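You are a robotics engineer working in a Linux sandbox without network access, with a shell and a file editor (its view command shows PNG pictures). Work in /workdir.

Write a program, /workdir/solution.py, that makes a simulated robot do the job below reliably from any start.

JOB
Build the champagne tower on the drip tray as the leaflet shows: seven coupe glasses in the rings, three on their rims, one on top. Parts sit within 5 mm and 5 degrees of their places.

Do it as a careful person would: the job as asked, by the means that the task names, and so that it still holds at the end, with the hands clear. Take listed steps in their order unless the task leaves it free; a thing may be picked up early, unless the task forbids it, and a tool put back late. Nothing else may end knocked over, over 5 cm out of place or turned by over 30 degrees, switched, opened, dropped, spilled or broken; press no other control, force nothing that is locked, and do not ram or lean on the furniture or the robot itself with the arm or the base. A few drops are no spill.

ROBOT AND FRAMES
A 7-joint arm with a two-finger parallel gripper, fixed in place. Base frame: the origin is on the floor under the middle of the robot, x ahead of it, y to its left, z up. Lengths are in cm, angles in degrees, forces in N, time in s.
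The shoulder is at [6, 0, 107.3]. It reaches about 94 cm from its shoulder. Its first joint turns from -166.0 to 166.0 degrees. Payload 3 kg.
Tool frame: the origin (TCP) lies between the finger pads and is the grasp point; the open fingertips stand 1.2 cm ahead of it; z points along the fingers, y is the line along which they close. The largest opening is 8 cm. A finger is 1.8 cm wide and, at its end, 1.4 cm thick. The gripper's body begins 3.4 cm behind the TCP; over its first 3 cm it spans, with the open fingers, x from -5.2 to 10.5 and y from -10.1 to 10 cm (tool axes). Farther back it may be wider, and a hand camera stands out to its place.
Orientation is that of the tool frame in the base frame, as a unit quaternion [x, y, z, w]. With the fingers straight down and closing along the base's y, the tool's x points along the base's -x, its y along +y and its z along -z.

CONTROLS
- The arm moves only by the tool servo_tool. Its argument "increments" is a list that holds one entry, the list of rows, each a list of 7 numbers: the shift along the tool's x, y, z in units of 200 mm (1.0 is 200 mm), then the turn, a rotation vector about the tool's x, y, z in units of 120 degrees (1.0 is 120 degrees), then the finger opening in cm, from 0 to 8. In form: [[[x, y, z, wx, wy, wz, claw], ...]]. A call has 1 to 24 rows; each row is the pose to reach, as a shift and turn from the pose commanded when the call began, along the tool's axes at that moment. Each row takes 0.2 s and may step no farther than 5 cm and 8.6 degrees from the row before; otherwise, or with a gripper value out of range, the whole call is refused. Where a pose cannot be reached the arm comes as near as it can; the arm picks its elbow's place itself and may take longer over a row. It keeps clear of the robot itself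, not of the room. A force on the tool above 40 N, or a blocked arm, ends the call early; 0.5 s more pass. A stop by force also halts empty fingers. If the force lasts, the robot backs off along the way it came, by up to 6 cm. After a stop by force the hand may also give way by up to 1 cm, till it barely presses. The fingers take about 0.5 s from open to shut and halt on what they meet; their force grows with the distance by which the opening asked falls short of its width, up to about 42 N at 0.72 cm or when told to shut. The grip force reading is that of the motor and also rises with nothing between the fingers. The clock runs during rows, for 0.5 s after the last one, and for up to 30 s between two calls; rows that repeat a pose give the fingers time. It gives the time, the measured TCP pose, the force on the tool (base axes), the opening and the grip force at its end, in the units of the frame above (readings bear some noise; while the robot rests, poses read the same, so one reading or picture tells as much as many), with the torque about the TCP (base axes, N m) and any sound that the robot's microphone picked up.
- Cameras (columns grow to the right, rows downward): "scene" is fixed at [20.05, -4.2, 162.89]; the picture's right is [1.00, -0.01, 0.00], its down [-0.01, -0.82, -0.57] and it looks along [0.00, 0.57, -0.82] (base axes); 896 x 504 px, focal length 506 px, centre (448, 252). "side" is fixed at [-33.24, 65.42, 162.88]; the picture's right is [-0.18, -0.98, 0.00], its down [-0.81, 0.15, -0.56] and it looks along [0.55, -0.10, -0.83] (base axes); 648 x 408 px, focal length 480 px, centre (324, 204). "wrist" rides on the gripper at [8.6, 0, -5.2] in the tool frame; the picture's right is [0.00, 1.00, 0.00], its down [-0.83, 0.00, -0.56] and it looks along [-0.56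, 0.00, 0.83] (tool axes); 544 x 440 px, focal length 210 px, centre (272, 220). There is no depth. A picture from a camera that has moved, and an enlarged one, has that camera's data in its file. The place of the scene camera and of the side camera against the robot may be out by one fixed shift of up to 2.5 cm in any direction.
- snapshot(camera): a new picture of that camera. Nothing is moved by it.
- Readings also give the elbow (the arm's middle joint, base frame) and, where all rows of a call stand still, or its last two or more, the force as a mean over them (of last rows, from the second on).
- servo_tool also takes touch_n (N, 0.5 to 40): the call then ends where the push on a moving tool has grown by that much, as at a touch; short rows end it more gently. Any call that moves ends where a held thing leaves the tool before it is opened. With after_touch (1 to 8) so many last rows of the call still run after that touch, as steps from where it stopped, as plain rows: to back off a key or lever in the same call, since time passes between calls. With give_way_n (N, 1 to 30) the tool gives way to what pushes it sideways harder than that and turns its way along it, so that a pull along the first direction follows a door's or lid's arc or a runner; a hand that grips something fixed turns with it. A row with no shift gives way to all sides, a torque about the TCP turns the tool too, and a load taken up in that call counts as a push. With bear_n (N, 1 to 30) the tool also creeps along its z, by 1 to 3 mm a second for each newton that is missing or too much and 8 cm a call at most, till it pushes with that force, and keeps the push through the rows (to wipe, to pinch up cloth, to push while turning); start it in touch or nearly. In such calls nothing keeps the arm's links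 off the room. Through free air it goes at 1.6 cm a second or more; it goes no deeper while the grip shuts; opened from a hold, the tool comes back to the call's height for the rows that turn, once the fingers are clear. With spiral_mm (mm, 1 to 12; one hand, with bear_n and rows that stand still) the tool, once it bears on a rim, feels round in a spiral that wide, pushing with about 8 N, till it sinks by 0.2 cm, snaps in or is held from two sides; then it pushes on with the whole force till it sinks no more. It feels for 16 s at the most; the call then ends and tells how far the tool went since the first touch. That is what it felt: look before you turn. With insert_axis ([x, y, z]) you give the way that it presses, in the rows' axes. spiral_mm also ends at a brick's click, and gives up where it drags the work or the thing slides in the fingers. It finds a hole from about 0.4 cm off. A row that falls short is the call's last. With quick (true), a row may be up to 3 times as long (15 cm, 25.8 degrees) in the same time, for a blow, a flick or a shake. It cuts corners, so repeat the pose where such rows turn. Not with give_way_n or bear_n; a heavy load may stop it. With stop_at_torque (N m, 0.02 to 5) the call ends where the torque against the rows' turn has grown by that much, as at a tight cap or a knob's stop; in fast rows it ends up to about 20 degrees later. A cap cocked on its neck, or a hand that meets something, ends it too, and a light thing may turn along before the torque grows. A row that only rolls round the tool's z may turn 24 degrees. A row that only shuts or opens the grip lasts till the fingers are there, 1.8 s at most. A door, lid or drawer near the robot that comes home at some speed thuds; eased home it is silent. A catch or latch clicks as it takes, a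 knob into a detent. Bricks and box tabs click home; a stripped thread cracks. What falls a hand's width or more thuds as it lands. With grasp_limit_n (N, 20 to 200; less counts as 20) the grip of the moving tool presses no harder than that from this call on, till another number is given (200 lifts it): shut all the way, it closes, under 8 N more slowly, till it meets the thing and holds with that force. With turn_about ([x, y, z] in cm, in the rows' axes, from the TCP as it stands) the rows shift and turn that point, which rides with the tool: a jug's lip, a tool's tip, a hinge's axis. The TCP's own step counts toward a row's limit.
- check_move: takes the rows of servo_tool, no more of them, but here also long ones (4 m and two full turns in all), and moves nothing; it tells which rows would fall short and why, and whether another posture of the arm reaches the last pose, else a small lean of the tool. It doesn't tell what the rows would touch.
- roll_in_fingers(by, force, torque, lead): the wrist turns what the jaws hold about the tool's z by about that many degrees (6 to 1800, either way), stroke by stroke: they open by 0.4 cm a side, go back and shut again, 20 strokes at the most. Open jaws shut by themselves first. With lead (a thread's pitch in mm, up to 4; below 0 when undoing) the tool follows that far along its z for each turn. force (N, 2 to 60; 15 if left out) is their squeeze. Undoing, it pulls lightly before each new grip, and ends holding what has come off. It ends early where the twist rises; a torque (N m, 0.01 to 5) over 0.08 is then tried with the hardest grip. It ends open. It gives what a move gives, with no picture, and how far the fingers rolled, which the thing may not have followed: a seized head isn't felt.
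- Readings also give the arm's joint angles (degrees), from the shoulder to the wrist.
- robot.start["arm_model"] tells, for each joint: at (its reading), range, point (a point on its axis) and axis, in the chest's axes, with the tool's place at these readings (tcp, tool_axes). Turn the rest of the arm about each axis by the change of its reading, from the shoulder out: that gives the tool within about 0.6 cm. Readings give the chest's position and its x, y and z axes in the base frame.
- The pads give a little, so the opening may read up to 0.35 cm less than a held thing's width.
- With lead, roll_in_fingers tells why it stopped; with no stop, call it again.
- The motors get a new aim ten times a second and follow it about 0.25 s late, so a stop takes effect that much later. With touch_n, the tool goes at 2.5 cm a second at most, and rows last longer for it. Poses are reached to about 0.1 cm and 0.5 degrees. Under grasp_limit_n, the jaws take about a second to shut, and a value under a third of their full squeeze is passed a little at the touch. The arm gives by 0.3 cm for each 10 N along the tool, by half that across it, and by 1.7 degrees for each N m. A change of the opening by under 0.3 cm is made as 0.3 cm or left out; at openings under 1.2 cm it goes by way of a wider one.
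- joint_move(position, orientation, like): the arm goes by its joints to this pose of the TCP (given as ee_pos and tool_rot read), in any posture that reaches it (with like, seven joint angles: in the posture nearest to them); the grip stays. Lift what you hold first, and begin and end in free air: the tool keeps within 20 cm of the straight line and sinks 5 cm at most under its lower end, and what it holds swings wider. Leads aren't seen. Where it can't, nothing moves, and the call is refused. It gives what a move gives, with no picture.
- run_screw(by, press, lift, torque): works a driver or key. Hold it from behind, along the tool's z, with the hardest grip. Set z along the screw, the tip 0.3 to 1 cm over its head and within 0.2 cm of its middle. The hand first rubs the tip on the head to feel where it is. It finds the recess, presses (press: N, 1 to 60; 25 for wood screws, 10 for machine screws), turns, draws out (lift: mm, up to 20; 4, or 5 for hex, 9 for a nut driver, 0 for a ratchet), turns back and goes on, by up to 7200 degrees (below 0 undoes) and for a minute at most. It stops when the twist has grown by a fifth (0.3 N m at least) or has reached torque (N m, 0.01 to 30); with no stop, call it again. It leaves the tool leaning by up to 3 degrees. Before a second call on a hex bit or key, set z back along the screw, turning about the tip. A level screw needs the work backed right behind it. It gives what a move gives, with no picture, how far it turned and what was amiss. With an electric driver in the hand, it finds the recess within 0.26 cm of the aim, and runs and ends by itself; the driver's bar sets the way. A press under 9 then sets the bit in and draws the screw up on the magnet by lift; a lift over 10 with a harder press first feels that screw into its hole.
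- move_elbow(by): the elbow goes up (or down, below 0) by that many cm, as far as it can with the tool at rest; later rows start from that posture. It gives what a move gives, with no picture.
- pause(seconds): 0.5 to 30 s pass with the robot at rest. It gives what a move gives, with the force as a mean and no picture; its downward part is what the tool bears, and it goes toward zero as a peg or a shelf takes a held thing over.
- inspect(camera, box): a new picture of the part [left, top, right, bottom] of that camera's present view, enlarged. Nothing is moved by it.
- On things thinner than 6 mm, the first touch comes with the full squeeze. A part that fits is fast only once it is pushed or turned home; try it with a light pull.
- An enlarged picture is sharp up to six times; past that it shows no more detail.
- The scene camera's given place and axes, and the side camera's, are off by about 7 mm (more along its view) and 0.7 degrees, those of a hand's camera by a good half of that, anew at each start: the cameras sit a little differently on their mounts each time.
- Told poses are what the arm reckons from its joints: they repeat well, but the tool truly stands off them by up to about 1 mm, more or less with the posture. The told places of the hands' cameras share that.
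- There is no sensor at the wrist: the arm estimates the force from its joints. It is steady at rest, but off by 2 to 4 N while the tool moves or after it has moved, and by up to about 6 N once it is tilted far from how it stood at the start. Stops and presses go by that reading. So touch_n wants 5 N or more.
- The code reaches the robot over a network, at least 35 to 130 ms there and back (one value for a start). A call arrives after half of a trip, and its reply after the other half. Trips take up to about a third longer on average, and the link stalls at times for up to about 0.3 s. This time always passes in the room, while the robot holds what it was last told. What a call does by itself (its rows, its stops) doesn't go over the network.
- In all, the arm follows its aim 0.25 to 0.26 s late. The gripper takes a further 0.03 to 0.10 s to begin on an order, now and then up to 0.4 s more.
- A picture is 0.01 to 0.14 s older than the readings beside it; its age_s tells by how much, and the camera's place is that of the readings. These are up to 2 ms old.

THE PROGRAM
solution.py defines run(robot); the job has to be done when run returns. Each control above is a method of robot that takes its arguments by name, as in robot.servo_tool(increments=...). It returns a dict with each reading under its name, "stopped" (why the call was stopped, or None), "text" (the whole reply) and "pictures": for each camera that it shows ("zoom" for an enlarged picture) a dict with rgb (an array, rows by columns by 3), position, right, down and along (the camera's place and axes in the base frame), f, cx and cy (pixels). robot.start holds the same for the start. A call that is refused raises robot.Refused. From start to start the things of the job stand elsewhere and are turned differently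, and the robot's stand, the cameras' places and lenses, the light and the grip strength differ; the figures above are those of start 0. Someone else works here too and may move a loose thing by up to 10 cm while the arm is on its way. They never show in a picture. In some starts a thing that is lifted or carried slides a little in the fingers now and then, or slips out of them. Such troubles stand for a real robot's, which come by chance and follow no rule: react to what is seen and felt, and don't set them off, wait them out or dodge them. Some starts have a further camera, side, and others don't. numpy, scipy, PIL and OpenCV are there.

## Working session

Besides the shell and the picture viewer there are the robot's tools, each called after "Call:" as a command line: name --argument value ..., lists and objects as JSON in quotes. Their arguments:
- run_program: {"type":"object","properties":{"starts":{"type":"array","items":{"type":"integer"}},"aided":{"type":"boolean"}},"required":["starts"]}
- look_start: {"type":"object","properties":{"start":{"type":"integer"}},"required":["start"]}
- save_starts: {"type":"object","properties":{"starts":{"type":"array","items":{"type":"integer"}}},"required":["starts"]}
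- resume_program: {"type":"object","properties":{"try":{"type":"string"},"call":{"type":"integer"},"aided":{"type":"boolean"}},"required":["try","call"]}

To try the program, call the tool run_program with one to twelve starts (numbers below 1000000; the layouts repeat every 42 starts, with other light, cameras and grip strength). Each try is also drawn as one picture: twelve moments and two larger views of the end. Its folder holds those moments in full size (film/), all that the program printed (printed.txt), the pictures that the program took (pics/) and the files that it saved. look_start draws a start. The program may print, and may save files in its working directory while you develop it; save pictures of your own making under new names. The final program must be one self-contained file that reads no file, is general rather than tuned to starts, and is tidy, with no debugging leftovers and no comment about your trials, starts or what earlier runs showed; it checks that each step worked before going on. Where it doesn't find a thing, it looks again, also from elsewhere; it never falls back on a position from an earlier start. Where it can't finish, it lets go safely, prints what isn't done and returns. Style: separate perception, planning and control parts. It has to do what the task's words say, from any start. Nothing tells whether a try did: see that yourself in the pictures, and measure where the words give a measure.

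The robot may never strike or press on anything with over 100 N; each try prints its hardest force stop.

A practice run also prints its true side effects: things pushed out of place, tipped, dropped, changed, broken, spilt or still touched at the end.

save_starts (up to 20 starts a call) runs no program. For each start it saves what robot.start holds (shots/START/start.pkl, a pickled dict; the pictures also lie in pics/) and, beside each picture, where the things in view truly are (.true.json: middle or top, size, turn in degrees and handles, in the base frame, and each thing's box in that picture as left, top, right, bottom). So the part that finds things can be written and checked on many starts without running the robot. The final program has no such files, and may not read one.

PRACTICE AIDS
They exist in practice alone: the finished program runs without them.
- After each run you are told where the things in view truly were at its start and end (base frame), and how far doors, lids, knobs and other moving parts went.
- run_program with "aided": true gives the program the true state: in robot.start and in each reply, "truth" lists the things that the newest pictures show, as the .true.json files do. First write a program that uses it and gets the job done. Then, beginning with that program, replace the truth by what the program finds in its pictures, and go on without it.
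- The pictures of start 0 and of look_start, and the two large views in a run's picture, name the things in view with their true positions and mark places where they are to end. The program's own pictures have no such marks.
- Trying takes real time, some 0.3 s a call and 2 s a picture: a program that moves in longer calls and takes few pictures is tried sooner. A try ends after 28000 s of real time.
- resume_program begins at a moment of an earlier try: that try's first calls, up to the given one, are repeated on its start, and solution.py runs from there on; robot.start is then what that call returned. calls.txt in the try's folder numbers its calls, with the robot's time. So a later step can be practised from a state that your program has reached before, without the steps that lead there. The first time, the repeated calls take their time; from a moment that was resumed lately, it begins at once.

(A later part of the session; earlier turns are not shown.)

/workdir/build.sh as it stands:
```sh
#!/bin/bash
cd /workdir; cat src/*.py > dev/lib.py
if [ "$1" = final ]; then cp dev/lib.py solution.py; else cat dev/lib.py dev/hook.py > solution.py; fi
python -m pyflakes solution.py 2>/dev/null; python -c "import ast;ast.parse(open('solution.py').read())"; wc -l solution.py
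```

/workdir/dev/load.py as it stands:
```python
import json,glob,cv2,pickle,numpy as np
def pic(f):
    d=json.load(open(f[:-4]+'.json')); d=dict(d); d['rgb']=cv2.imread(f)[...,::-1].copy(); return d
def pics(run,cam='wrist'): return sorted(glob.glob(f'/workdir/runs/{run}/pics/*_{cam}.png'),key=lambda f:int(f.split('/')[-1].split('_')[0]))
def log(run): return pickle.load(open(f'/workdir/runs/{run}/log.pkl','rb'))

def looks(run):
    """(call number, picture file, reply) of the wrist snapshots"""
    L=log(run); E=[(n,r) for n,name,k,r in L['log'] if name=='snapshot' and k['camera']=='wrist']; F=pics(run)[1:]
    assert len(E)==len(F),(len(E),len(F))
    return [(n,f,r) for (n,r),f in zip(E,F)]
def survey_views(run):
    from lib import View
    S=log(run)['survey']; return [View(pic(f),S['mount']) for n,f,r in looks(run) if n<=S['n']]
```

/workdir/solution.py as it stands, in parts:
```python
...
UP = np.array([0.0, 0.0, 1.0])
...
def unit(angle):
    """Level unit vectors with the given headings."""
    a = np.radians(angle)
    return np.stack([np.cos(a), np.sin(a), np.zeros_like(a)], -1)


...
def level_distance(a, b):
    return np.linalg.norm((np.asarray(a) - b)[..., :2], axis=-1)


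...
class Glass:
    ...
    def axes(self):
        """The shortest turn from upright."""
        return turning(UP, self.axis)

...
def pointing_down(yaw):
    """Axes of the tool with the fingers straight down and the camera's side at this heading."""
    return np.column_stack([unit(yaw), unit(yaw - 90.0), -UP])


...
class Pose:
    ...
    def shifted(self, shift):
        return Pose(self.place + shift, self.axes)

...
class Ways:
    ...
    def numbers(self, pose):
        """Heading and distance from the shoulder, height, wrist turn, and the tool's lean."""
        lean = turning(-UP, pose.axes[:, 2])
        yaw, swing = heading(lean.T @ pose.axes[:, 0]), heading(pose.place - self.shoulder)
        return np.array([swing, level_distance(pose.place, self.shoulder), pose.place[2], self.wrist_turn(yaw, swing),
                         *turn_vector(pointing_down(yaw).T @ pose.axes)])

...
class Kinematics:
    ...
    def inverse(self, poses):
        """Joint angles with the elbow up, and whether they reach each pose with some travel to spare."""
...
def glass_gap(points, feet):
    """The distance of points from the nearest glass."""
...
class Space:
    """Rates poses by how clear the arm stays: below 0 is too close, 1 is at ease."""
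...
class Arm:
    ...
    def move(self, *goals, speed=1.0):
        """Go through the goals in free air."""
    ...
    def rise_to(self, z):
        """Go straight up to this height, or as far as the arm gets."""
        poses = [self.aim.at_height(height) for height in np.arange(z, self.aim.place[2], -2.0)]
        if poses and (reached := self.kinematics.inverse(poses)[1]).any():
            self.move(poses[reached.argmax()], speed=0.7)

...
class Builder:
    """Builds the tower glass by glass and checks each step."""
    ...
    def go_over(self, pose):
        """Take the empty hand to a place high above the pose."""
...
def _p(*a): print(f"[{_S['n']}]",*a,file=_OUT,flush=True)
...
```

Call:
run_program --starts '[62,49,81,3,64,32]' --aided true

```text
start 62: the program ran to its end; ended at 509 s after 317 calls; force stops 0; side effects: none; picture: runs/033_start62/film.png
truly, at the start (base frame, cm): drip tray middle [57.5, 16.5, 74.9], turned -90.0 degrees; coupe glass middle [57.6, 36.6, 78.4], turned -94.0 degrees; coupe glass middle [58.2, -3.4, 78.4], turned -90.0 degrees; coupe glass middle [38.0, 41.9, 78.4], turned -133.0 degrees; coupe glass middle [37.0, 6.0, 78.4], turned -130.0 degrees; coupe glass middle [67.0, 33.9, 78.4], turned -90.0 degrees; coupe glass middle [67.3, -4.2, 78.4], turned -93.0 degrees; coupe glass middle [48.6, 44.4, 78.4], turned -94.0 degrees; coupe glass middle [43.7, -11.0, 78.4], turned -31.0 degrees; coupe glass middle [76.7, 39.2, 78.4], turned -88.0 degrees; coupe glass middle [67.5, -15.0, 78.4], turned 80.0 degrees; coupe glass middle [38.2, 22.8, 78.4], turned 164.0 degrees; round balloon middle [55.0, -20.9, 85.2], turned -88.0 degrees; heart balloon middle [45.0, -31.4, 84.5], turned -102.0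 degrees; star balloon middle [67.2, -27.0, 88.6], turned -95.0 degrees; tower leaflet middle [85.1, 5.3, 87.3], turned -89.0 degrees
truly, at the end (base frame, cm): drip tray middle [57.5, 16.5, 74.9], turned -90.0 degrees; coupe glass middle [57.5, 24.0, 78.9], turned -104.0 degrees; coupe glass middle [50.8, 12.8, 78.9], turned -71.0 degrees; coupe glass middle [53.0, 16.5, 87.7], turned -168.0 degrees; coupe glass middle [57.5, 16.5, 78.9], turned -125.0 degrees; coupe glass middle [59.6, 12.7, 87.7], turned -105.0 degrees; coupe glass middle [59.6, 20.2, 87.7], turned -69.0 degrees; coupe glass middle [57.5, 16.4, 96.5], turned -125.0 degrees; coupe glass middle [50.8, 20.2, 78.9], turned 10.0 degrees; coupe glass middle [57.5, 8.9, 78.9], turned -149.0 degrees; coupe glass middle [64.1, 12.7, 78.9], turned 45.0 degrees; coupe glass middle [64.0, 20.3, 78.9], turned 149.0 degrees
truly, parts that move: pink favor box inner wall turns from 90 (shut) to 0 (open) degrees: -0 at the start, -0 to -0 on the way, -0 at the end; pink favor box right front ear turns from 90 (shut) to 0 (open) degrees: -0 at the start, -0 to -0 on the way, -0 at the end; pink favor box wall top turns from 90 (shut) to 0 (open) degrees: -0 at the start, -0 to -0 on the way, -0 at the end; pink favor box front wall turns from 90 (shut) to 0 (open) degrees: -0 at the start, -0 to -0 on the way, -0 at the end; pink favor box left front ear turns from 90 (shut) to 0 (open) degrees: -0 at the start, -0 to -0 on the way, -0 at the end
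The tower stands.

start 49: the program ran to its end; ended at 531 s after 320 calls; force stops 0; side effects: none; picture: runs/033_start49/film.png
truly, at the start (base frame, cm): drip tray middle [32.5, 55.9, 74.9], turned -45.0 degrees; coupe glass middle [13.6, 68.7, 78.4], turned 135.0 degrees; coupe glass middle [17.4, 43.8, 78.4], turned 142.0 degrees; coupe glass middle [5.1, 56.4, 78.4], turned 78.0 degrees; coupe glass middle [36.5, 36.1, 78.4], turned -45.0 degrees; coupe glass middle [23.4, 76.6, 78.4], turned -55.0 degrees; coupe glass middle [46.5, 41.6, 78.4], turned -82.0 degrees; coupe glass middle [-5.0, 69.8, 78.4], turned 37.0 degrees; coupe glass middle [46.4, 24.5, 78.4], turned 45.0 degrees; coupe glass middle [16.4, 84.2, 78.4], turned 55.0 degrees; coupe glass middle [59.0, 38.0, 78.4], turned 123.0 degrees; coupe glass middle [24.6, 37.9, 78.4], turned -47.0 degrees
truly, at the end (base frame, cm): drip tray middle [32.5, 55.9, 74.9], turned -45.0 degrees; coupe glass middle [25.0, 53.9, 78.9], turned 120.0 degrees; coupe glass middle [34.5, 63.1, 78.9], turned 131.0 degrees; coupe glass middle [27.3, 61.3, 78.9], turned 58.0 degrees; coupe glass middle [36.8, 54.6, 87.7], turned -35.0 degrees; coupe glass middle [29.2, 52.7, 87.7], turned -65.0 degrees; coupe glass middle [31.4, 60.0, 87.7], turned -56.0 degrees; coupe glass middle [39.7, 57.8, 78.9], turned -3.0 degrees; coupe glass middle [32.3, 55.8, 96.5], turned 80.0 degrees; coupe glass middle [32.4, 56.0, 78.9], turned 35.0 degrees; coupe glass middle [37.8, 50.5, 78.9], turned -38.0 degrees; coupe glass middle [30.5, 48.5, 78.9], turned -46.0 degrees; tower leaflet middle [52.0, 75.5, 87.3], turned -44.0 degrees
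truly, parts that move: pink favor box inner wall turns from 90 (shut) to 0 (open) degrees: -0 at the start, -0 to -0 on the way, -0 at the end; pink favor box wall top turns from 90 (shut) to 0 (open) degrees: -0 at the start, -0 to -0 on the way, -0 at the end; pink favor box right front ear turns from 90 (shut) to 0 (open) degrees: -0 at the start, -0 to -0 on the way, -0 at the end; pink favor box front wall turns from 90 (shut) to 0 (open) degrees: -0 at the start, -0 to -0 on the way, -0 at the end; pink favor box left front ear turns from 90 (shut) to 0 (open) degrees: -0 at the start, -0 to -0 on the way, -0 at the end
The tower stands.

start 81: the program ran to its end; ended at 597 s after 395 calls; force stops 0; side effects: none; picture: runs/033_start81/film.png
truly, at the start (base frame, cm): drip tray middle [32.5, 41.7, 74.9], turned -45.0 degrees; coupe glass middle [17.3, 56.7, 78.4], turned -42.0 degrees; coupe glass middle [40.7, 19.9, 78.4], turned 141.0 degrees; coupe glass middle [4.5, 40.9, 78.4], turned -82.0 degrees; coupe glass middle [33.1, 13.8, 78.4], turned 129.0 degrees; coupe glass middle [26.5, 61.3, 78.4], turned -48.0 degrees; coupe glass middle [52.0, 34.2, 78.4], turned -45.0 degrees; coupe glass middle [7.8, 53.9, 78.4], turned -47.0 degrees; coupe glass middle [47.6, 8.2, 78.4], turned 25.0 degrees; coupe glass middle [14.2, 72.0, 78.4], turned -22.0 degrees; coupe glass middle [65.7, 36.0, 78.4], turned -152.0 degrees; coupe glass middle [17.3, 28.7, 78.4], turned 130.0 degrees; truffle pack middle [3.5, 64.3, 74.9], turned 41.0 degrees; pink favor box left front ear middle [-15.5, 69.2, 74.1], turned to -0.0 degrees (shut 90.0, open 0.0); pink favor box inner wall middle [-2.7, 72.7, 74.1], turned to -0.0 degrees (shut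 90.0, open 0.0); pink favor box wall top middle [-4.9, 74.9, 74.1], turned to -0.0 degrees (shut 90.0, open 0.0)
truly, at the end (base frame, cm): drip tray middle [32.5, 41.7, 74.9], turned -45.0 degrees; coupe glass middle [37.9, 36.4, 78.9], turned -72.0 degrees; coupe glass middle [36.9, 40.6, 87.7], turned 172.0 degrees; coupe glass middle [39.8, 43.6, 78.9], turned -122.0 degrees; coupe glass middle [30.6, 34.3, 78.9], turned 159.0 degrees; coupe glass middle [25.2, 39.7, 78.9], turned -53.0 degrees; coupe glass middle [29.4, 38.5, 87.7], turned -25.0 degrees; coupe glass middle [27.3, 47.1, 78.9], turned -66.0 degrees; coupe glass middle [32.4, 41.6, 96.5], turned 75.0 degrees; coupe glass middle [34.5, 49.0, 78.9], turned -47.0 degrees; coupe glass middle [31.5, 46.0, 87.7], turned -127.0 degrees; coupe glass middle [32.6, 41.7, 78.9], turned 120.0 degrees; tower leaflet middle [48.1, 64.6, 87.3], turned -49.0 degrees
truly, parts that move: pink favor box left front ear turns from 90 (shut) to 0 (open) degrees: -0 at the start, -0 to -0 on the way, -0 at the end; pink favor box inner wall turns from 90 (shut) to 0 (open) degrees: -0 at the start, -0 to -0 on the way, -0 at the end; pink favor box wall top turns from 90 (shut) to 0 (open) degrees: -0 at the start, -0 to -0 on the way, -0 at the end; pink favor box right front ear turns from 90 (shut) to 0 (open) degrees: -0 at the start, -0 to -0 on the way, -0 at the end; pink favor box front wall turns from 90 (shut) to 0 (open) degrees: -0 at the start, -0 to -0 on the way, -0 at the end
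Looking round again: the fingers did not close on the glass.
The tower stands.

start 3: the program ran to its end; ended at 537 s after 327 calls; force stops 0; side effects: none; picture: runs/033_start3/film.png
truly, at the start (base frame, cm): drip tray middle [47.5, 11.5, 74.9], turned -90.0 degrees; coupe glass middle [46.9, 31.9, 78.4], turned -90.0 degrees; coupe glass middle [47.9, -7.4, 78.4], turned -81.0 degrees; coupe glass middle [28.1, 36.3, 78.4], turned -172.0 degrees; coupe glass middle [35.9, -10.2, 78.4], turned -120.0 degrees; coupe glass middle [58.0, 31.3, 78.4], turned -133.0 degrees; coupe glass middle [67.2, -18.8, 78.4], turned -164.0 degrees; coupe glass middle [37.4, 39.1, 78.4], turned -90.0 degrees; coupe glass middle [35.2, -22.8, 78.4], turned -136.0 degrees; coupe glass middle [63.5, 44.4, 78.4], turned -132.0 degrees; coupe glass middle [54.2, -17.4, 78.4], turned -113.0 degrees; coupe glass middle [26.5, 5.7, 78.4], turned 155.0 degrees; tower leaflet middle [74.9, 11.5, 87.3], turned -90.0 degrees; truffle pack middle [43.0, 48.0, 74.9], turned -4.0 degrees; round balloon middle [45.0, -25.8, 85.2], turned -88.0 degrees
truly, at the end (base frame, cm): drip tray middle [47.5, 11.5, 74.9], turned -90.0 degrees; coupe glass middle [40.9, 15.3, 78.9], turned -104.0 degrees; coupe glass middle [49.6, 15.2, 87.7], turned -51.0 degrees; coupe glass middle [47.5, 19.0, 78.9], turned 153.0 degrees; coupe glass middle [47.4, 11.5, 78.9], turned -85.0 degrees; coupe glass middle [43.0, 11.5, 87.7], turned -149.0 degrees; coupe glass middle [47.5, 3.8, 78.9], turned -139.0 degrees; coupe glass middle [49.6, 7.6, 87.7], turned -130.0 degrees; coupe glass middle [47.3, 11.4, 96.5], turned -82.0 degrees; coupe glass middle [54.0, 15.3, 78.9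], turned -152.0 degrees; coupe glass middle [40.8, 7.7, 78.9], turned -78.0 degrees; coupe glass middle [54.0, 7.7, 78.9], turned 144.0 degrees; tower leaflet middle [74.9, 11.5, 87.3], turned -90.0 degrees
truly, parts that move: pink favor box inner wall turns from 90 (shut) to 0 (open) degrees: -0 at the start, -0 to -0 on the way, -0 at the end; pink favor box wall top turns from 90 (shut) to 0 (open) degrees: -0 at the start, -0 to -0 on the way, -0 at the end; pink favor box right front ear turns from 90 (shut) to 0 (open) degrees: -0 at the start, -0 to -0 on the way, -0 at the end; pink favor box front wall turns from 90 (shut) to 0 (open) degrees: -0 at the start, -0 to -0 on the way, -0 at the end; pink favor box left front ear turns from 90 (shut) to 0 (open) degrees: -0 at the start, -0 to -0 on the way, -0 at the end
The tower stands.

start 64: the program ran to its end; ended at 536 s after 314 calls; force stops 0; side effects: none; picture: runs/033_start64/film.png
truly, at the start (base frame, cm): drip tray middle [36.1, 52.3, 74.9], turned -45.0 degrees; coupe glass middle [20.9, 68.0, 78.4], turned -59.0 degrees; coupe glass middle [25.6, 35.2, 78.4], turned 69.0 degrees; coupe glass middle [16.3, 56.5, 78.4], turned -45.0 degrees; coupe glass middle [43.6, 21.0, 78.4], turned -35.0 degrees; coupe glass middle [29.5, 73.5, 78.4], turned 136.0 degrees; coupe glass middle [56.3, 45.2, 78.4], turned -65.0 degrees; coupe glass middle [8.9, 63.4, 78.4], turned -111.0 degrees; coupe glass middle [49.4, 35.2, 78.4], turned 75.0 degrees; coupe glass middle [22.9, 84.2, 78.4], turned -154.0 degrees; coupe glass middle [67.7, 40.2, 78.4], turned 32.0 degrees; coupe glass middle [16.7, 46.1, 78.4], turned -49.0 degrees; heart balloon middle [61.1, 9.6,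 84.5], turned -57.0 degrees; round balloon middle [60.7, 24.1, 85.2], turned -43.0 degrees; star balloon middle [73.7, 28.4, 88.6], turned -50.0 degrees; stand hub middle [67.5, 0.4, 76.9], turned -35.0 degrees
truly, at the end (base frame, cm): drip tray middle [36.1, 52.3, 74.9], turned -45.0 degrees; coupe glass middle [43.4, 54.3, 78.9], turned -85.0 degrees; coupe glass middle [28.7, 50.3, 78.9], turned 73.0 degrees; coupe glass middle [30.6, 57.7, 78.9], turned -55.0 degrees; coupe glass middle [41.4, 46.9, 78.9], turned -10.0 degrees; coupe glass middle [36.0, 52.2, 96.5], turned 126.0 degrees; coupe glass middle [32.9, 49.1, 87.7], turned -45.0 degrees; coupe glass middle [40.3, 51.1, 87.7], turned -141.0 degrees; coupe glass middle [34.9, 56.6, 87.7], turned 99.0 degrees; coupe glass middle [34.0, 44.9, 78.9], turned -174.0 degrees; coupe glass middle [36.1, 52.3, 78.9], turned 62.0 degrees; coupe glass middle [38.0, 59.6, 78.9], turned -64.0 degrees; tower leaflet middle [53.6, 72.2, 87.3], turned -45.0 degrees
truly, parts that move: pink favor box inner wall turns from 90 (shut) to 0 (open) degrees: -0 at the start, -0 to -0 on the way, -0 at the end; pink favor box wall top turns from 90 (shut) to 0 (open) degrees: -0 at the start, -0 to -0 on the way, -0 at the end; pink favor box right front ear turns from 90 (shut) to 0 (open) degrees: -0 at the start, -0 to -0 on the way, -0 at the end; pink favor box front wall turns from 90 (shut) to 0 (open) degrees: -0 at the start, -0 to -0 on the way, -0 at the end; pink favor box left front ear turns from 90 (shut) to 0 (open) degrees: -0 at the start, -0 to -0 on the way, -0 at the end
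The tower stands.

start 32: the program ran to its end; ended at 545 s after 327 calls; force stops 0; side effects: none; picture: runs/033_start32/film.png
truly, at the start (base frame, cm): drip tray middle [47.5, 11.5, 74.9], turned -90.0 degrees; coupe glass middle [46.9, 31.9, 78.4], turned -90.0 degrees; coupe glass middle [40.5, -9.4, 78.4], turned -84.0 degrees; coupe glass middle [29.5, 39.7, 78.4], turned -72.0 degrees; coupe glass middle [27.0, -0.1, 78.4], turned 141.0 degrees; coupe glass middle [65.2, 41.9, 78.4], turned -29.0 degrees; coupe glass middle [57.2, -6.0, 78.4], turned -90.0 degrees; coupe glass middle [39.0, 38.3, 78.4], turned -90.0 degrees; coupe glass middle [32.4, -22.6, 78.4], turned 11.0 degrees; coupe glass middle [54.8, 40.5, 78.4], turned -90.0 degrees; coupe glass middle [61.0, -19.3, 78.4], turned -36.0 degrees; coupe glass middle [27.9, 13.5, 78.4], turned 104.0 degrees; round balloon middle [45.0, -25.9, 85.2], turned -88.0 degrees; star balloon middle [57.2, -32.0, 88.6], turned -95.0 degrees; heart balloon middle [35.0, -36.4, 84.5], turned -102.0 degrees; tower leaflet middle [75.7, 11.3, 87.3], turned -90.0 degrees
truly, at the end (base frame, cm): drip tray middle [47.5, 11.5, 74.9], turned -90.0 degrees; coupe glass middle [54.0, 15.3, 78.9], turned -125.0 degrees; coupe glass middle [49.7, 7.7, 87.7], turned -59.0 degrees; coupe glass middle [47.5, 19.0, 78.9], turned -106.0 degrees; coupe glass middle [47.6, 4.0, 78.9], turned 85.0 degrees; coupe glass middle [43.0, 11.5, 87.7], turned -99.0 degrees; coupe glass middle [54.1, 7.8, 78.9], turned -75.0 degrees; coupe glass middle [40.8, 15.2, 78.9], turned -110.0 degrees; coupe glass middle [47.5, 11.5, 96.5], turned 66.0 degrees; coupe glass middle [49.6, 15.2, 87.7],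 turned -80.0 degrees; coupe glass middle [40.9, 7.7, 78.9], turned 1.0 degrees; coupe glass middle [47.5, 11.5, 78.9], turned 89.0 degrees
truly, parts that move: pink favor box inner wall turns from 90 (shut) to 0 (open) degrees: -0 at the start, -0 to -0 on the way, -0 at the end; pink favor box wall top turns from 90 (shut) to 0 (open) degrees: -0 at the start, -0 to -0 on the way, -0 at the end; pink favor box right front ear turns from 90 (shut) to 0 (open) degrees: -0 at the start, -0 to -0 on the way, -0 at the end; pink favor box front wall turns from 90 (shut) to 0 (open) degrees: -0 at the start, -0 to -0 on the way, -0 at the end; pink favor box left front ear turns from 90 (shut) to 0 (open) degrees: -0 at the start, -0 to -0 on the way, -0 at the end
The tower stands.
```

```bash
cd /workdir; for d in runs/033*; do echo $d; echo -n " w: "; grep " grip " $d/dev.txt | awk '{printf "%s ",$3}'; echo; echo -n " touch: "; grep touch $d/dev.txt | grep -v stop | awk '{printf "%s ",$4}'; echo; echo -n " sup: "; grep held $d/dev.txt | sed 's/.*sup \([0-9.]*\).*/\1/' | sort -n | head -5 | tr '\n' ' '; echo; grep held $d/dev.txt | grep -E "\-[1-9]\.[0-9]* *\] tilt|\-0\.[5-9][0-9]* *\] tilt|tilt [2-9]" | cut -c1-140; done; grep -B8 -A6 "did not close" runs/033_start81/dev.txt | cut -c1-200;  grep -B6 -A3 "did not close" runs/027_start77/dev.txt | cut -c1-200
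```

```text
runs/033_start3
 w: 6.97 6.93 6.82 7.07 6.98 6.98 0.34 6.97 6.97 6.98 6.86 
 touch: -0.04 -0.06 -0.05 0.10 -0.07 -0.03 -0.06 -0.08 -0.09 -0.16 -0.11 
 sup: 0.65 0.72 0.75 0.80 0.80 
runs/033_start32
 w: 6.85 6.99 7.14 6.77 6.99 6.81 0.44 6.85 6.99 6.92 6.96 
 touch: 0.08 -0.07 0.09 -0.02 -0.05 -0.07 0.01 -0.06 -0.11 -0.07 -0.10 
 sup: 0.65 0.65 0.72 0.78 0.80 
[108]   held d [ 0.12 -0.07 -1.74] tilt 0.4 sup 0.90 err [ 0.19 -0.02  0.2 ] tilt 0 w 7.14
runs/033_start49
 w: 6.91 6.97 6.78 6.93 6.76 6.74 0.42 6.85 6.74 6.85 6.95 
 touch: 0.03 0.03 -0.12 -0.06 -0.03 -0.01 -0.04 -0.06 -0.06 -0.03 -0.05 
 sup: 0.57 0.57 0.60 0.68 0.72 
runs/033_start62
 w: 6.99 6.78 6.75 6.99 6.78 6.87 0.33 6.75 6.78 6.81 6.99 
 touch: -0.05 -0.08 0.11 -0.01 -0.04 -0.11 -0.13 -0.08 -0.09 -0.07 -0.06 
 sup: 0.65 0.70 0.72 0.78 0.82 
[297]   held d [-0.18  0.12 -1.51] tilt 1.8 sup 1.00 err [-0.   -0.06  0.02] tilt 2 w 7.2
runs/033_start64
 w: 6.97 6.86 6.97 6.89 6.83 6.86 0.41 6.99 6.86 6.99 6.83 
 touch: 0.08 0.15 -0.03 -0.07 -0.05 -0.05 -0.13 0.02 -0.05 -0.11 -0.08 
 sup: 0.62 0.70 0.72 0.72 0.75 
runs/033_start81
 w: 6.99 6.99 6.99 6.8 6.99 6.92 0.27 6.99 6.8 6.92 6.99 
 touch: -0.00 0.02 -0.04 -0.05 -0.03 -0.03 0.01 -0.05 -0.03 -0.12 -0.07 
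 sup: 0.70 0.72 0.75 0.80 0.82 
[173]   see [0.02 0.09 0.  ] tilt 0.0 err [-0.06 -0.03  0.09] tilt 0
[176]   grip 6.92 21.9 [80.8, 25.5, 6.8, 128.8, -6.6, 26.2, -92.0]
[178]   held d [-0.03 -0.02 -0.04] tilt 0.4 sup 0.97 err [-0.05 -0.03  0.06] tilt 0 w 6.92
[181]   held d [-0.02  0.03  0.  ] tilt 0.4 sup 0.88 err [-0.14  0.    0.01] tilt 0 w 6.92
[184]   touch True -0.03 [-0.3, -0.6, 2.9]
[187]   placed off [0.08 0.01 0.  ] 0.0 target err [-0.18 -0.06  0.09] tilt 0
[187] PLAN 6 slot Grip(side=1, lean=0, depth=0.5, flex=-90.0) [40.76 19.88 74.09] r40 -> [25.17 39.69 74.59] psi [222. 222.] ease [1. 1.]
[192]   see [-0.08  0.04  0.  ] tilt 0.0 err [-0.02  0.02  0.09] tilt 0
[195] TROUBLE in pick the fingers did not close on the glass
[208] TOWER [0, 1, 2, 3, 4, 5] astray [] tray [np.True_, np.True_, np.True_]
[208]    sup 0:85/92/85 1:68/93/78 2:62/95/83 3:80/95/85 4:100/85/92 5:98/62/67 6:28/17/8 7:10/22/0 8:18/7/22 9:10/25/0 10:17/12/10
[208]    off [0.05 0.02 0.06 0.06 0.04 0.08]
[217] joint_move [95.1, 24.8, 3.9, 89.5, -14.0, 32.0, -160.0]
[242] joint_move [43.1, -57.2, -0.9, 140.3, -10.2, 63.0, -163.3]
[249] joint_move [10.3, -28.7, -1.3, 123.2, -9.8, 51.5, -164.1]
[181]   held d [-0.02  0.02 -0.07] tilt 0.7 sup 0.92 err [ 0.02 -0.01 -0.08] tilt 1 w 7.1
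[184]   held d [0.06 0.03 0.08] tilt 0.6 sup 0.87 err [ 0.1  -0.03 -0.01] tilt 0 w 7.1
[187]   touch True 0.04 [-0.5, 0.5, 1.3]
[190]   placed off [-0.  0.  0.] 0.0 target err [ 0.07 -0.05 -0.01] tilt 0
[190] PLAN 6 slot Grip(side=1, lean=0, flex=-90.0) [70.79 -2.1  73.99] r65 -> [53.36 25.52 74.49] psi [225. 224.] ease [1. 1.]
[195]   see [0.22 0.01 0.  ] tilt 0.0 err [-0.09 -0.2  -0.01] tilt 0
[198] TROUBLE in pick the fingers did not close on the glass
[210] TOWER [0, 1, 2, 3, 4, 5] astray [] tray [np.True_, np.True_, np.True_]
[210]    sup 0:77/97/78 1:68/97/73 2:55/97/87 3:83/100/95 4:97/88/80 5:98/78/63 6:17/17/12 7:12/28/13 8:7/10/20 9:30/8/0 10:8/12/17
[210]    off [0.12 0.08 0.04 0.09 0.05 0.  ]grep: warning: stray \ before -
grep: warning: stray \ before -
grep: warning: stray \ before -
grep: warning: stray \ before -
grep: warning: stray \ before -
grep: warning: stray \ before -
```

```bash
cd /workdir; cat > /tmp/t.py <<'E'
import sys; sys.path.insert(0,'/workdir/dev')
from load import *
np.set_printoptions(precision=2,suppress=True,linewidth=220)
for run,a in (('033_start81',195),('027_start77',198)):
    for n,name,k,r in log(run)['log']:
        if a-4<=n<=a+3:
            p=np.array(r.get('ee_pos',[0,0,0])); G=[t for t in r.get('truth') or [] if t['name']=='coupe glass']; t=min(G,key=lambda t:np.linalg.norm(np.array(t['centre'])-p)) if G else None
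            print(n,name,r.get('clock'),p,r.get('grip_width'),r.get('grasp_force'),r.get('stopped'),t and (t['centre'],t['tilt']))
            if n==a: print(r['text'][:400])
E
python /tmp/t.py; grep -h " grip 0\." runs/*/dev.txt | awk '{print $3}' | sort -n | tr '\n' ' '
```

```text
191 servo_tool 299.9 [37.43 20.74 86.54] 2.39 0.0 None ([40.7, 19.9, 78.4], 0)
192 snapshot None [0 0 0] None None None ([40.7, 19.9, 78.4], 0)
193 servo_tool 300.9 [37.43 20.85 86.57] 2.39 0.0 None ([40.7, 19.9, 78.4], 0)
194 servo_tool 303.6 [37.34 20.78 82.38] 2.39 0.1 None ([38.7, 12.8, 78.4], 0)
195 servo_tool 305.2 [37.36 20.76 82.37] 0.0 0.0 None ([38.7, 12.8, 78.4], 0)
clock: 305.2
ee_pos: [37.36, 20.76, 82.37]
tool_rot: [-0.609, 0.791, -0.048, 0.035]
wrist_force: [0.0, 1.2, 0.4]
mean force: [0.04, 1.17, 0.46]
ft_torque: [-0.19, 0.09, -0.21]
grip_width: 0.0
grasp_force: 0.0
joint angles: [33.3, 5.1, -3.3, 161.4, -27.7, 9.9, -17.8]
elbow: [15.51, 5.71, 138.0]
joints allow a turn about the tool's z of: [210.0, -200.0]
chest position: [-0.02, -0.02, 107.29]
chest a
196 servo_tool 306.5 [37.36 20.76 82.37] 2.39 0.1 None ([38.7, 12.8, 78.4], 0)
197 servo_tool 308.3 [37.38 20.75 86.52] 2.39 0.0 None ([38.7, 12.8, 78.4], 0)
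198 servo_tool 311.0 [ 37.34  20.68 112.07] 8.02 0.0 None ([38.7, 12.8, 78.4], 0)
194 servo_tool 302.4 [68.37  0.33 86.89] 2.38 0.0 None ([71.1, -1.9, 78.4], 0)
195 snapshot None [0 0 0] None None None ([45.9, 15.4, 78.4], 0)
196 servo_tool 303.4 [68.62  0.31 86.78] 2.38 0.1 None ([71.1, -1.9, 78.4], 0)
197 servo_tool 306.4 [68.56  0.36 82.35] 2.38 0.2 None ([75.7, -10.0, 78.4], 0)
198 servo_tool 307.7 [68.55  0.36 82.36] 0.0 16.8 None ([75.7, -10.0, 78.4], 0)
clock: 307.7
ee_pos: [68.55, 0.36, 82.36]
tool_rot: [-0.382, 0.922, -0.057, 0.025]
wrist_force: [-0.6, -0.1, 0.9]
mean force: [-0.6, -0.11, 0.94]
ft_torque: [-0.17, -0.1, 0.15]
grip_width: 0.0
grasp_force: 16.8
joint angles: [23.0, 34.8, -21.9, 113.8, 14.1, 29.5, -51.8]
elbow: [29.59, 6.69, 128.88]
joints allow a turn about the tool's z of: [200.0, -200.0]
chest position: [-0.01, -0.01, 107.31]
ch
199 servo_tool 309.0 [68.55  0.36 82.36] 2.42 0.1 None ([75.7, -10.0, 78.4], 0)
200 servo_tool 310.8 [68.55  0.35 86.81] 2.42 0.1 None ([75.7, -10.0, 78.4], 0)
201 servo_tool 313.5 [ 68.61   0.38 112.03] 7.98 0.1 None ([75.7, -10.0, 78.4], 0)
0.22 0.22 0.22 0.23 0.23 0.24 0.25 0.26 0.27 0.28 0.28 0.29 0.29 0.3 0.32 0.32 0.33 0.33 0.34 0.34 0.34 0.34 0.35 0.35 0.35 0.35 0.36 0.36 0.36 0.36 0.38 0.38 0.38 0.38 0.38 0.39 0.4 0.4 0.4 0.4 0.41 0.41 0.41 0.41 0.41 0.42 0.42 0.42 0.42 0.42 0.42 0.42 0.42 0.42 0.42 0.42 0.43 0.43 0.43 0.43 0.43 0.43 0.43 0.43 0.43 0.44 0.44 0.44 0.44 0.44 0.44 0.44 0.44 0.44 0.44 0.45 0.45 0.47 0.48 0.49 
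```

```bash
cd /workdir; cat > dev/exp_drag.py <<'E'

# ======== experiment: drag the tray aside without telling the program ========
def _drag(b):
    P=b.planner; T=b.tray; C=[]
    for a in np.arange(0,360,10.):
        d=unit(a); p=T.centre+10.3*d+2.35*UP; q=p+5.0*d; c=T.centre+3.6*d
        if any(level_distance(f,c)<16.3 for f in b.loose) or abs(d@unit(P.leaflet.yaw))>0.7 or any(level_distance(f,p)<7 for f in b.built.values()): continue
        for y in (a,a+180,a+90,a+270):
            poses=[Pose(x,pointing_down(y)) for x in (p,q)]
            pts=np.vstack([x.place+Space.HAND@x.axes.T for x in poses])
            if P.space.kinematics.inverse(poses)[1].all() and abs(P.ways.numbers(poses[0])[3]-225)<150:
                C.append((glass_gap(pts,b.feet).min(),a,poses))
    if not C or max(c[0] for c in C)<0.7: _p('NO DRAG'); return False
    gap,a,poses=max(C,key=lambda c:c[0]); _p('DRAG',gap,a)
    b.go_over(poses[0].shifted(12*UP)); b.arm.opening=0.; b.arm.move(poses[0].shifted(12*UP),poses[0],speed=0.5)
    try: b.arm.move(poses[1],speed=0.08)
    except Trouble as e: _p(e)
    b.arm.move(b.arm.aim.shifted(-0.5*unit(a)),speed=0.1); b.arm.rise_to(T.centre[2]+36); b.arm.opening=8.; b.arm.move(b.arm.aim)
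    _p('DRAGGED',[t['centre'] for t in _S['truth'] if t['name']=='drip tray']); return True
_step3=Builder.step; _dragged=set()
def _st3(s):
    index=len(s.built)
    for k,span in enumerate(DRAGS):
        if index in span and k not in _dragged and not s.fallen and _drag(s): _dragged.add(k)
    return _step3(s)
Builder.step=_st3
E
./build.sh && (echo "SEED=1; FULL=True; TIPS=(2,7,8); DRAGS=((0,1),(3,4,5))"; cat dev/exp_tip.py dev/exp_drag.py) >> solution.py
```

```text
1797 solution.py
```

Call:
run_program --starts '[60,47]' --aided true

```text
start 60: the program ran to its end; ended at 1215 s after 739 calls; force stops 0; side effects: none; picture: runs/034_start60/film.png
truly, at the start (base frame, cm): drip tray middle [36.1, 52.3, 74.9], turned -45.0 degrees; coupe glass middle [21.8, 64.7, 78.4], turned -43.0 degrees; coupe glass middle [50.3, 34.7, 78.4], turned -26.0 degrees; coupe glass middle [16.3, 56.5, 78.4], turned -45.0 degrees; coupe glass middle [34.6, 27.1, 78.4], turned -33.0 degrees; coupe glass middle [29.1, 72.6, 78.4], turned -37.0 degrees; coupe glass middle [55.7, 46.5, 78.4], turned -44.0 degrees; coupe glass middle [7.3, 63.1, 78.4], turned -46.0 degrees; coupe glass middle [46.0, 21.7, 78.4], turned -95.0 degrees; coupe glass middle [23.2, 84.5, 78.4], turned 43.0 degrees; coupe glass middle [64.3, 37.9, 78.4], turned 160.0 degrees; coupe glass middle [20.7, 40.5, 78.4], turned 11.0 degrees; round balloon middle [60.7, 24.1, 85.2], turned -43.0 degrees; tower leaflet middle [59.6, 69.3, 87.3], turned -41.0 degrees; star balloon middle [73.7, 28.4, 88.6], turned -50.0 degrees
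truly, at the end (base frame, cm): drip tray middle [36.1, 52.3, 74.9], turned -45.0 degrees; coupe glass middle [40.3, 51.1, 87.7], turned -61.0 degrees; coupe glass middle [34.0, 44.9, 78.9], turned -6.0 degrees; coupe glass middle [28.7, 50.3, 78.9], turned -60.0 degrees; coupe glass middle [30.7, 57.8, 78.9], turned 30.0 degrees; coupe glass middle [32.9, 49.1, 87.7], turned -47.0 degrees; coupe glass middle [35.9, 52.2, 96.5], turned -25.0 degrees; coupe glass middle [38.0, 59.6, 78.9], turned -76.0 degrees; coupe glass middle [34.9, 56.5, 87.7], turned -77.0 degrees; coupe glass middle [35.9, 52.3, 78.9], turned 23.0 degrees; coupe glass middle [41.4, 46.9, 78.9], turned 8.0 degrees; coupe glass middle [43.3, 54.2, 78.9], turned -4.0 degrees
truly, parts that move: pink favor box inner wall turns from 90 (shut) to 0 (open) degrees: -0 at the start, -0 to -0 on the way, -0 at the end; pink favor box wall top turns from 90 (shut) to 0 (open) degrees: -0 at the start, -0 to -0 on the way, -0 at the end; pink favor box right front ear turns from 90 (shut) to 0 (open) degrees: -0 at the start, -0 to -0 on the way, -0 at the end; pink favor box front wall turns from 90 (shut) to 0 (open) degrees: -0 at the start, -0 to -0 on the way, -0 at the end; pink favor box left front ear turns from 90 (shut) to 0 (open) degrees: -0 at the start, -0 to -0 on the way, -0 at the end
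The tower stands.

start 47: the program ran to its end; ended at 360 s after 238 calls; force stops 0; side effects: none; picture: runs/034_start47/film.png
truly, at the start (base frame, cm): drip tray middle [39.6, 41.7, 74.9], turned -45.0 degrees; coupe glass middle [18.9, 50.4, 78.4], turned -46.0 degrees; coupe glass middle [52.6, 28.1, 78.4], turned -46.0 degrees; coupe glass middle [8.1, 46.4, 78.4], turned 70.0 degrees; coupe glass middle [44.5, 22.3, 78.4], turned -46.0 degrees; coupe glass middle [33.6, 61.3, 78.4], turned -51.0 degrees; coupe glass middle [58.8, 36.2, 78.4], turned -45.0 degrees; coupe glass middle [26.7, 26.7, 78.4], turned -145.0 degrees; coupe glass middle [50.2, 10.1, 78.4], turned -70.0 degrees; coupe glass middle [18.0, 73.9, 78.4], turned -12.0 degrees; coupe glass middle [71.3, 43.4, 78.4], turned -100.0 degrees; coupe glass middle [18.2, 35.9, 78.4], turned -45.0 degrees; tower leaflet middle [52.6, 66.9, 87.3], turned -50.0 degrees; truffle pack middle [10.6, 64.3, 74.9], turned 41.0 degrees; round balloon middle [64.2, 13.5, 85.2], turned -43.0 degrees
truly, at the end (base frame, cm): drip tray middle [39.6, 41.7, 74.9], turned -45.0 degrees; coupe glass middle [18.9, 50.4, 78.4], turned -46.0 degrees; coupe glass middle [52.6, 28.1, 78.4], turned -46.0 degrees; coupe glass middle [8.1, 46.4, 78.4], turned 70.0 degrees; coupe glass middle [44.5, 22.3, 78.4], turned -46.0 degrees; coupe glass middle [34.3, 61.8, 78.4], turned 127.0 degrees; coupe glass middle [58.8, 36.2, 78.4], turned -45.0 degrees; coupe glass middle [26.7, 26.7, 78.4], turned -145.0 degrees; coupe glass middle [50.2, 10.1, 78.4], turned -70.0 degrees; coupe glass middle [37.6, 34.5, 78.9], turned -107.0 degrees; coupe glass middle [39.6, 41.6, 78.9], turned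 -85.0 degrees; coupe glass middle [18.2, 35.9, 78.4], turned -45.0 degrees; tower leaflet middle [52.6, 66.9, 87.3], turned -50.0 degrees
truly, parts that move: pink favor box inner wall turns from 90 (shut) to 0 (open) degrees: -0 at the start, -0 to -0 on the way, -0 at the end; pink favor box right front ear turns from 90 (shut) to 0 (open) degrees: -0 at the start, -0 to -0 on the way, -0 at the end; pink favor box front wall turns from 90 (shut) to 0 (open) degrees: -0 at the start, -0 to -0 on the way, -0 at the end; pink favor box wall top turns from 90 (shut) to 0 (open) degrees: -0 at the start, -0 to -0 on the way, -0 at the end; pink favor box left front ear turns from 90 (shut) to 0 (open) degrees: -0 at the start, -0 to -0 on the way, -0 at the end
Looking round again: the arm stopped on its way (out of reach).
Looking round again: the arm stopped on its way (out of reach).
Looking round again: the arm stopped on its way (out of reach).
Looking round again: the arm stopped on its way (out of reach).
Looking round again: the arm stopped on its way (out of reach).
Not done: the arm stopped on its way (out of reach); 2 of 11 glasses stand in the tower.
```

```bash
cd /workdir; grep -v "held\|joint_move\|touch\|see " runs/034_start47/dev.txt | cut -c1-260 | head -50; echo; grep "DRAG\|TIP\|RIGHT\|STOOD\|STAGE\|TROUBLE" runs/034_start60/dev.txt | cut -c1-200
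```

```text
[68] tray [39.62 41.71 74.09] 15.1 mount [-0.27  0.43 -0.3  -0.06  0.19  0.25] leaflet [45.45 60.58 74.09] 39.0 11 loose 0 built
[68] NO DRAG
[68] PLAN 0 slot Grip(side=0, lean=-12, depth=2.2, flex=-90.0) [71.25 43.39 74.09] r78 -> [39.62 41.71 74.59] psi [236. 234.] ease [0.53 1.  ]
[76]   grip 6.9 18.1 [21.8, 61.1, 15.5, 66.0, -3.9, 48.0, -58.9]
[88]   placed off [ 0.01 -0.08  0.  ] 0.0 target err [0.02 0.11 0.09] tilt 0
[88] NO DRAG
[88] PLAN 1 slot Grip(side=0, lean=-12, depth=2.2, flex=-90.0) [18.06 73.89 74.09] r75 -> [37.67 34.37 74.59] psi [274. 213.] ease [0.45 1.  ]
[97]   grip 6.97 18.2 [75.6, 56.7, 4.1, 70.1, 10.7, 55.4, -103.3]
[109]   placed off [-0.02  0.04  0.  ] 0.0 target err [ 0.07 -0.13  0.09] tilt 0
[109] TIP 7.5 [33.71 61.26 74.09] 0.0
[129] TOWER [0, 1] astray [] tray [np.True_, np.True_, np.True_]
[129]    sup 0:78/88/88 1:67/92/77 2:0/0/13 3:0/0/0 4:0/0/13 5:22/0/13 6:20/15/0 7:0/0/8 8:15/0/0 9:17/12/0 10:13/0/0
[129]    off [0.08 0.04]
[194] FALLEN rough [27.22 62.11 77.8 ] err [-0.08 -0.09  0.5 ] tilt 85 -> tilt 84.2 err [ 0.06 -0.02  0.08] tilt 85 sup 76/100 76/100 76/100 76/100 76/100 76/100 73/100 73/100 43/100 76/100 76/100 76/100
[194] tray [39.62 41.71 74.09] 15.1 mount [-0.27  0.43 -0.3  -0.06  0.19  0.25] leaflet [45.44 60.3  74.09] 40.0 8 loose 2 built
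[194] PLAN 2 RIGHT up roll 18 Grip(side=0, lean=65, depth=0.8, flex=28.0) [31.73 61.93 76.93] r67 -> [33.71 61.26 74.09] psi [107. 289.] ease [0.16 0.95]
[201]   crept [2.49 0.7 ] [88.1, 46.8, -9.9, 85.2, -16.0, 64.3, 87.6] err [-4.07  1.83  5.26] tilt 85
[202]   confirm 100/70 [-0.06 -0.04 -0.1 ]
[205]   grip 7.02 17.8 [87.7, 48.5, -9.6, 88.5, -16.2, 59.1, 88.7]
[217]   crept [0.45 0.08] [81.0, 43.2, -1.9, 98.8, -77.0, 66.1, -42.2] err [-1.41 -0.17  4.6 ] tilt 4
[222]   crept [0.03 0.08] [80.0, 27.8, -0.1, 102.9, -73.6, 70.2, -53.4] err [-1.35 -0.48 20.79] tilt 0
[224] text: out of reach, approached as far as the arm can: row 9 (row 9: the arm is stretched; short by 0.2 cm and 8.0 degrees)
[225] TROUBLE in set_down the arm stopped on its way (out of reach)
[228] text: out of reach, approached as far as the arm can: row 4 (row 4: the arm is stretched; short by 0.8 cm and 7.0 degrees)
[229] TROUBLE in check_tower the arm stopped on its way (out of reach)
[229] TROUBLE in take_stock the arm stopped on its way (out of reach)
[231] text: out of reach, approached as far as the arm can: row 3 (row 3: the arm is stretched; short by 0.4 cm and 3.0 degrees)
[232] TROUBLE in check_tower the arm stopped on its way (out of reach)
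[232] TROUBLE in take_stock the arm stopped on its way (out of reach)
[233] text: out of reach, approached as far as the arm can: row 3 (row 3: the arm is stretched; short by 0.9 cm and 7.0 degrees)
[234] TROUBLE in check_tower the arm stopped on its way (out of reach)
[234] TROUBLE in take_stock the arm stopped on its way (out of reach)
[235] text: out of reach, approached as far as the arm can: row 3 (row 3: the arm is stretched; short by 1.0 cm and 7.0 degrees)
[236] TROUBLE in check_tower the arm stopped on its way (out of reach)
[236] TROUBLE in take_stock the arm stopped on its way (out of reach)
[237] text: out of reach, approached as far as the arm can: row 3 (row 3: the arm is stretched; short by 0.8 cm and 6.0 degrees)
[238] TROUBLE in check_tower the arm stopped on its way (out of reach)
[238] TROUBLE in take_stock the arm stopped on its way (out of reach)
[238] real 294 s

[67] NO DRAG
[74] NO DRAG
[95] NO DRAG
[116] TIP 5.48002431218168 [34.51 27.09 73.97] 240.0
[197] PLAN 2 RIGHT lay roll 2 FootGrip(side=1, lean=0, depth=0.8, flex=-90.0) [34.95 29.09 76.8 ] r41 -> [34.81 22.72 76.88] psi [108. 146.] ease [0.79 0.81]
[230]   STOOD [ 0.2  -0.15 -0.04] tilt 86 err [ 0.04 -0.06 -0.05] tilt 86
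[230] PLAN 2 RIGHT up roll 1 Grip(side=0, lean=-45, depth=0.8, flex=28.0) [35.01 22.56 76.83] r37 -> [34.51 27.09 73.97] psi [227. 247.] ease [0.09 0.41]
[270]   STOOD [-0.08 -0.14  0.  ] tilt 0 err [-0.07 -0.05 -0.03] tilt 0
[295] NO DRAG
[314] NO DRAG
[334] NO DRAG
[382] TIP 7.5 [21.87 64.72 73.97] 45.0
[465] PLAN 7 RIGHT up roll 2 Grip(side=0, lean=-35, depth=0.8, flex=28.0) [19.58 63.57 76.75] r65 -> [ 7.3  63.14 73.97] psi [318. 316.] ease [0.29 1.  ]
[505]   STOOD [0.1  0.12 0.  ] tilt 0 err [ 0.   -0.04 -0.03] tilt 0
[525] TIP 7.5 [45.97 21.71 73.97] 300.0
[607] PLAN 8 RIGHT up roll 1 Grip(side=0, lean=-58, depth=0.8, flex=28.0) [44.74 23.85 76.79] r46 -> [34.46 26.99 73.97] psi [257. 258.] ease [0.52 0.34]
[643]   STOOD [-0.53  1.01  0.  ] tilt 0 err [-0.07  0.01 -0.03] tilt 0
```

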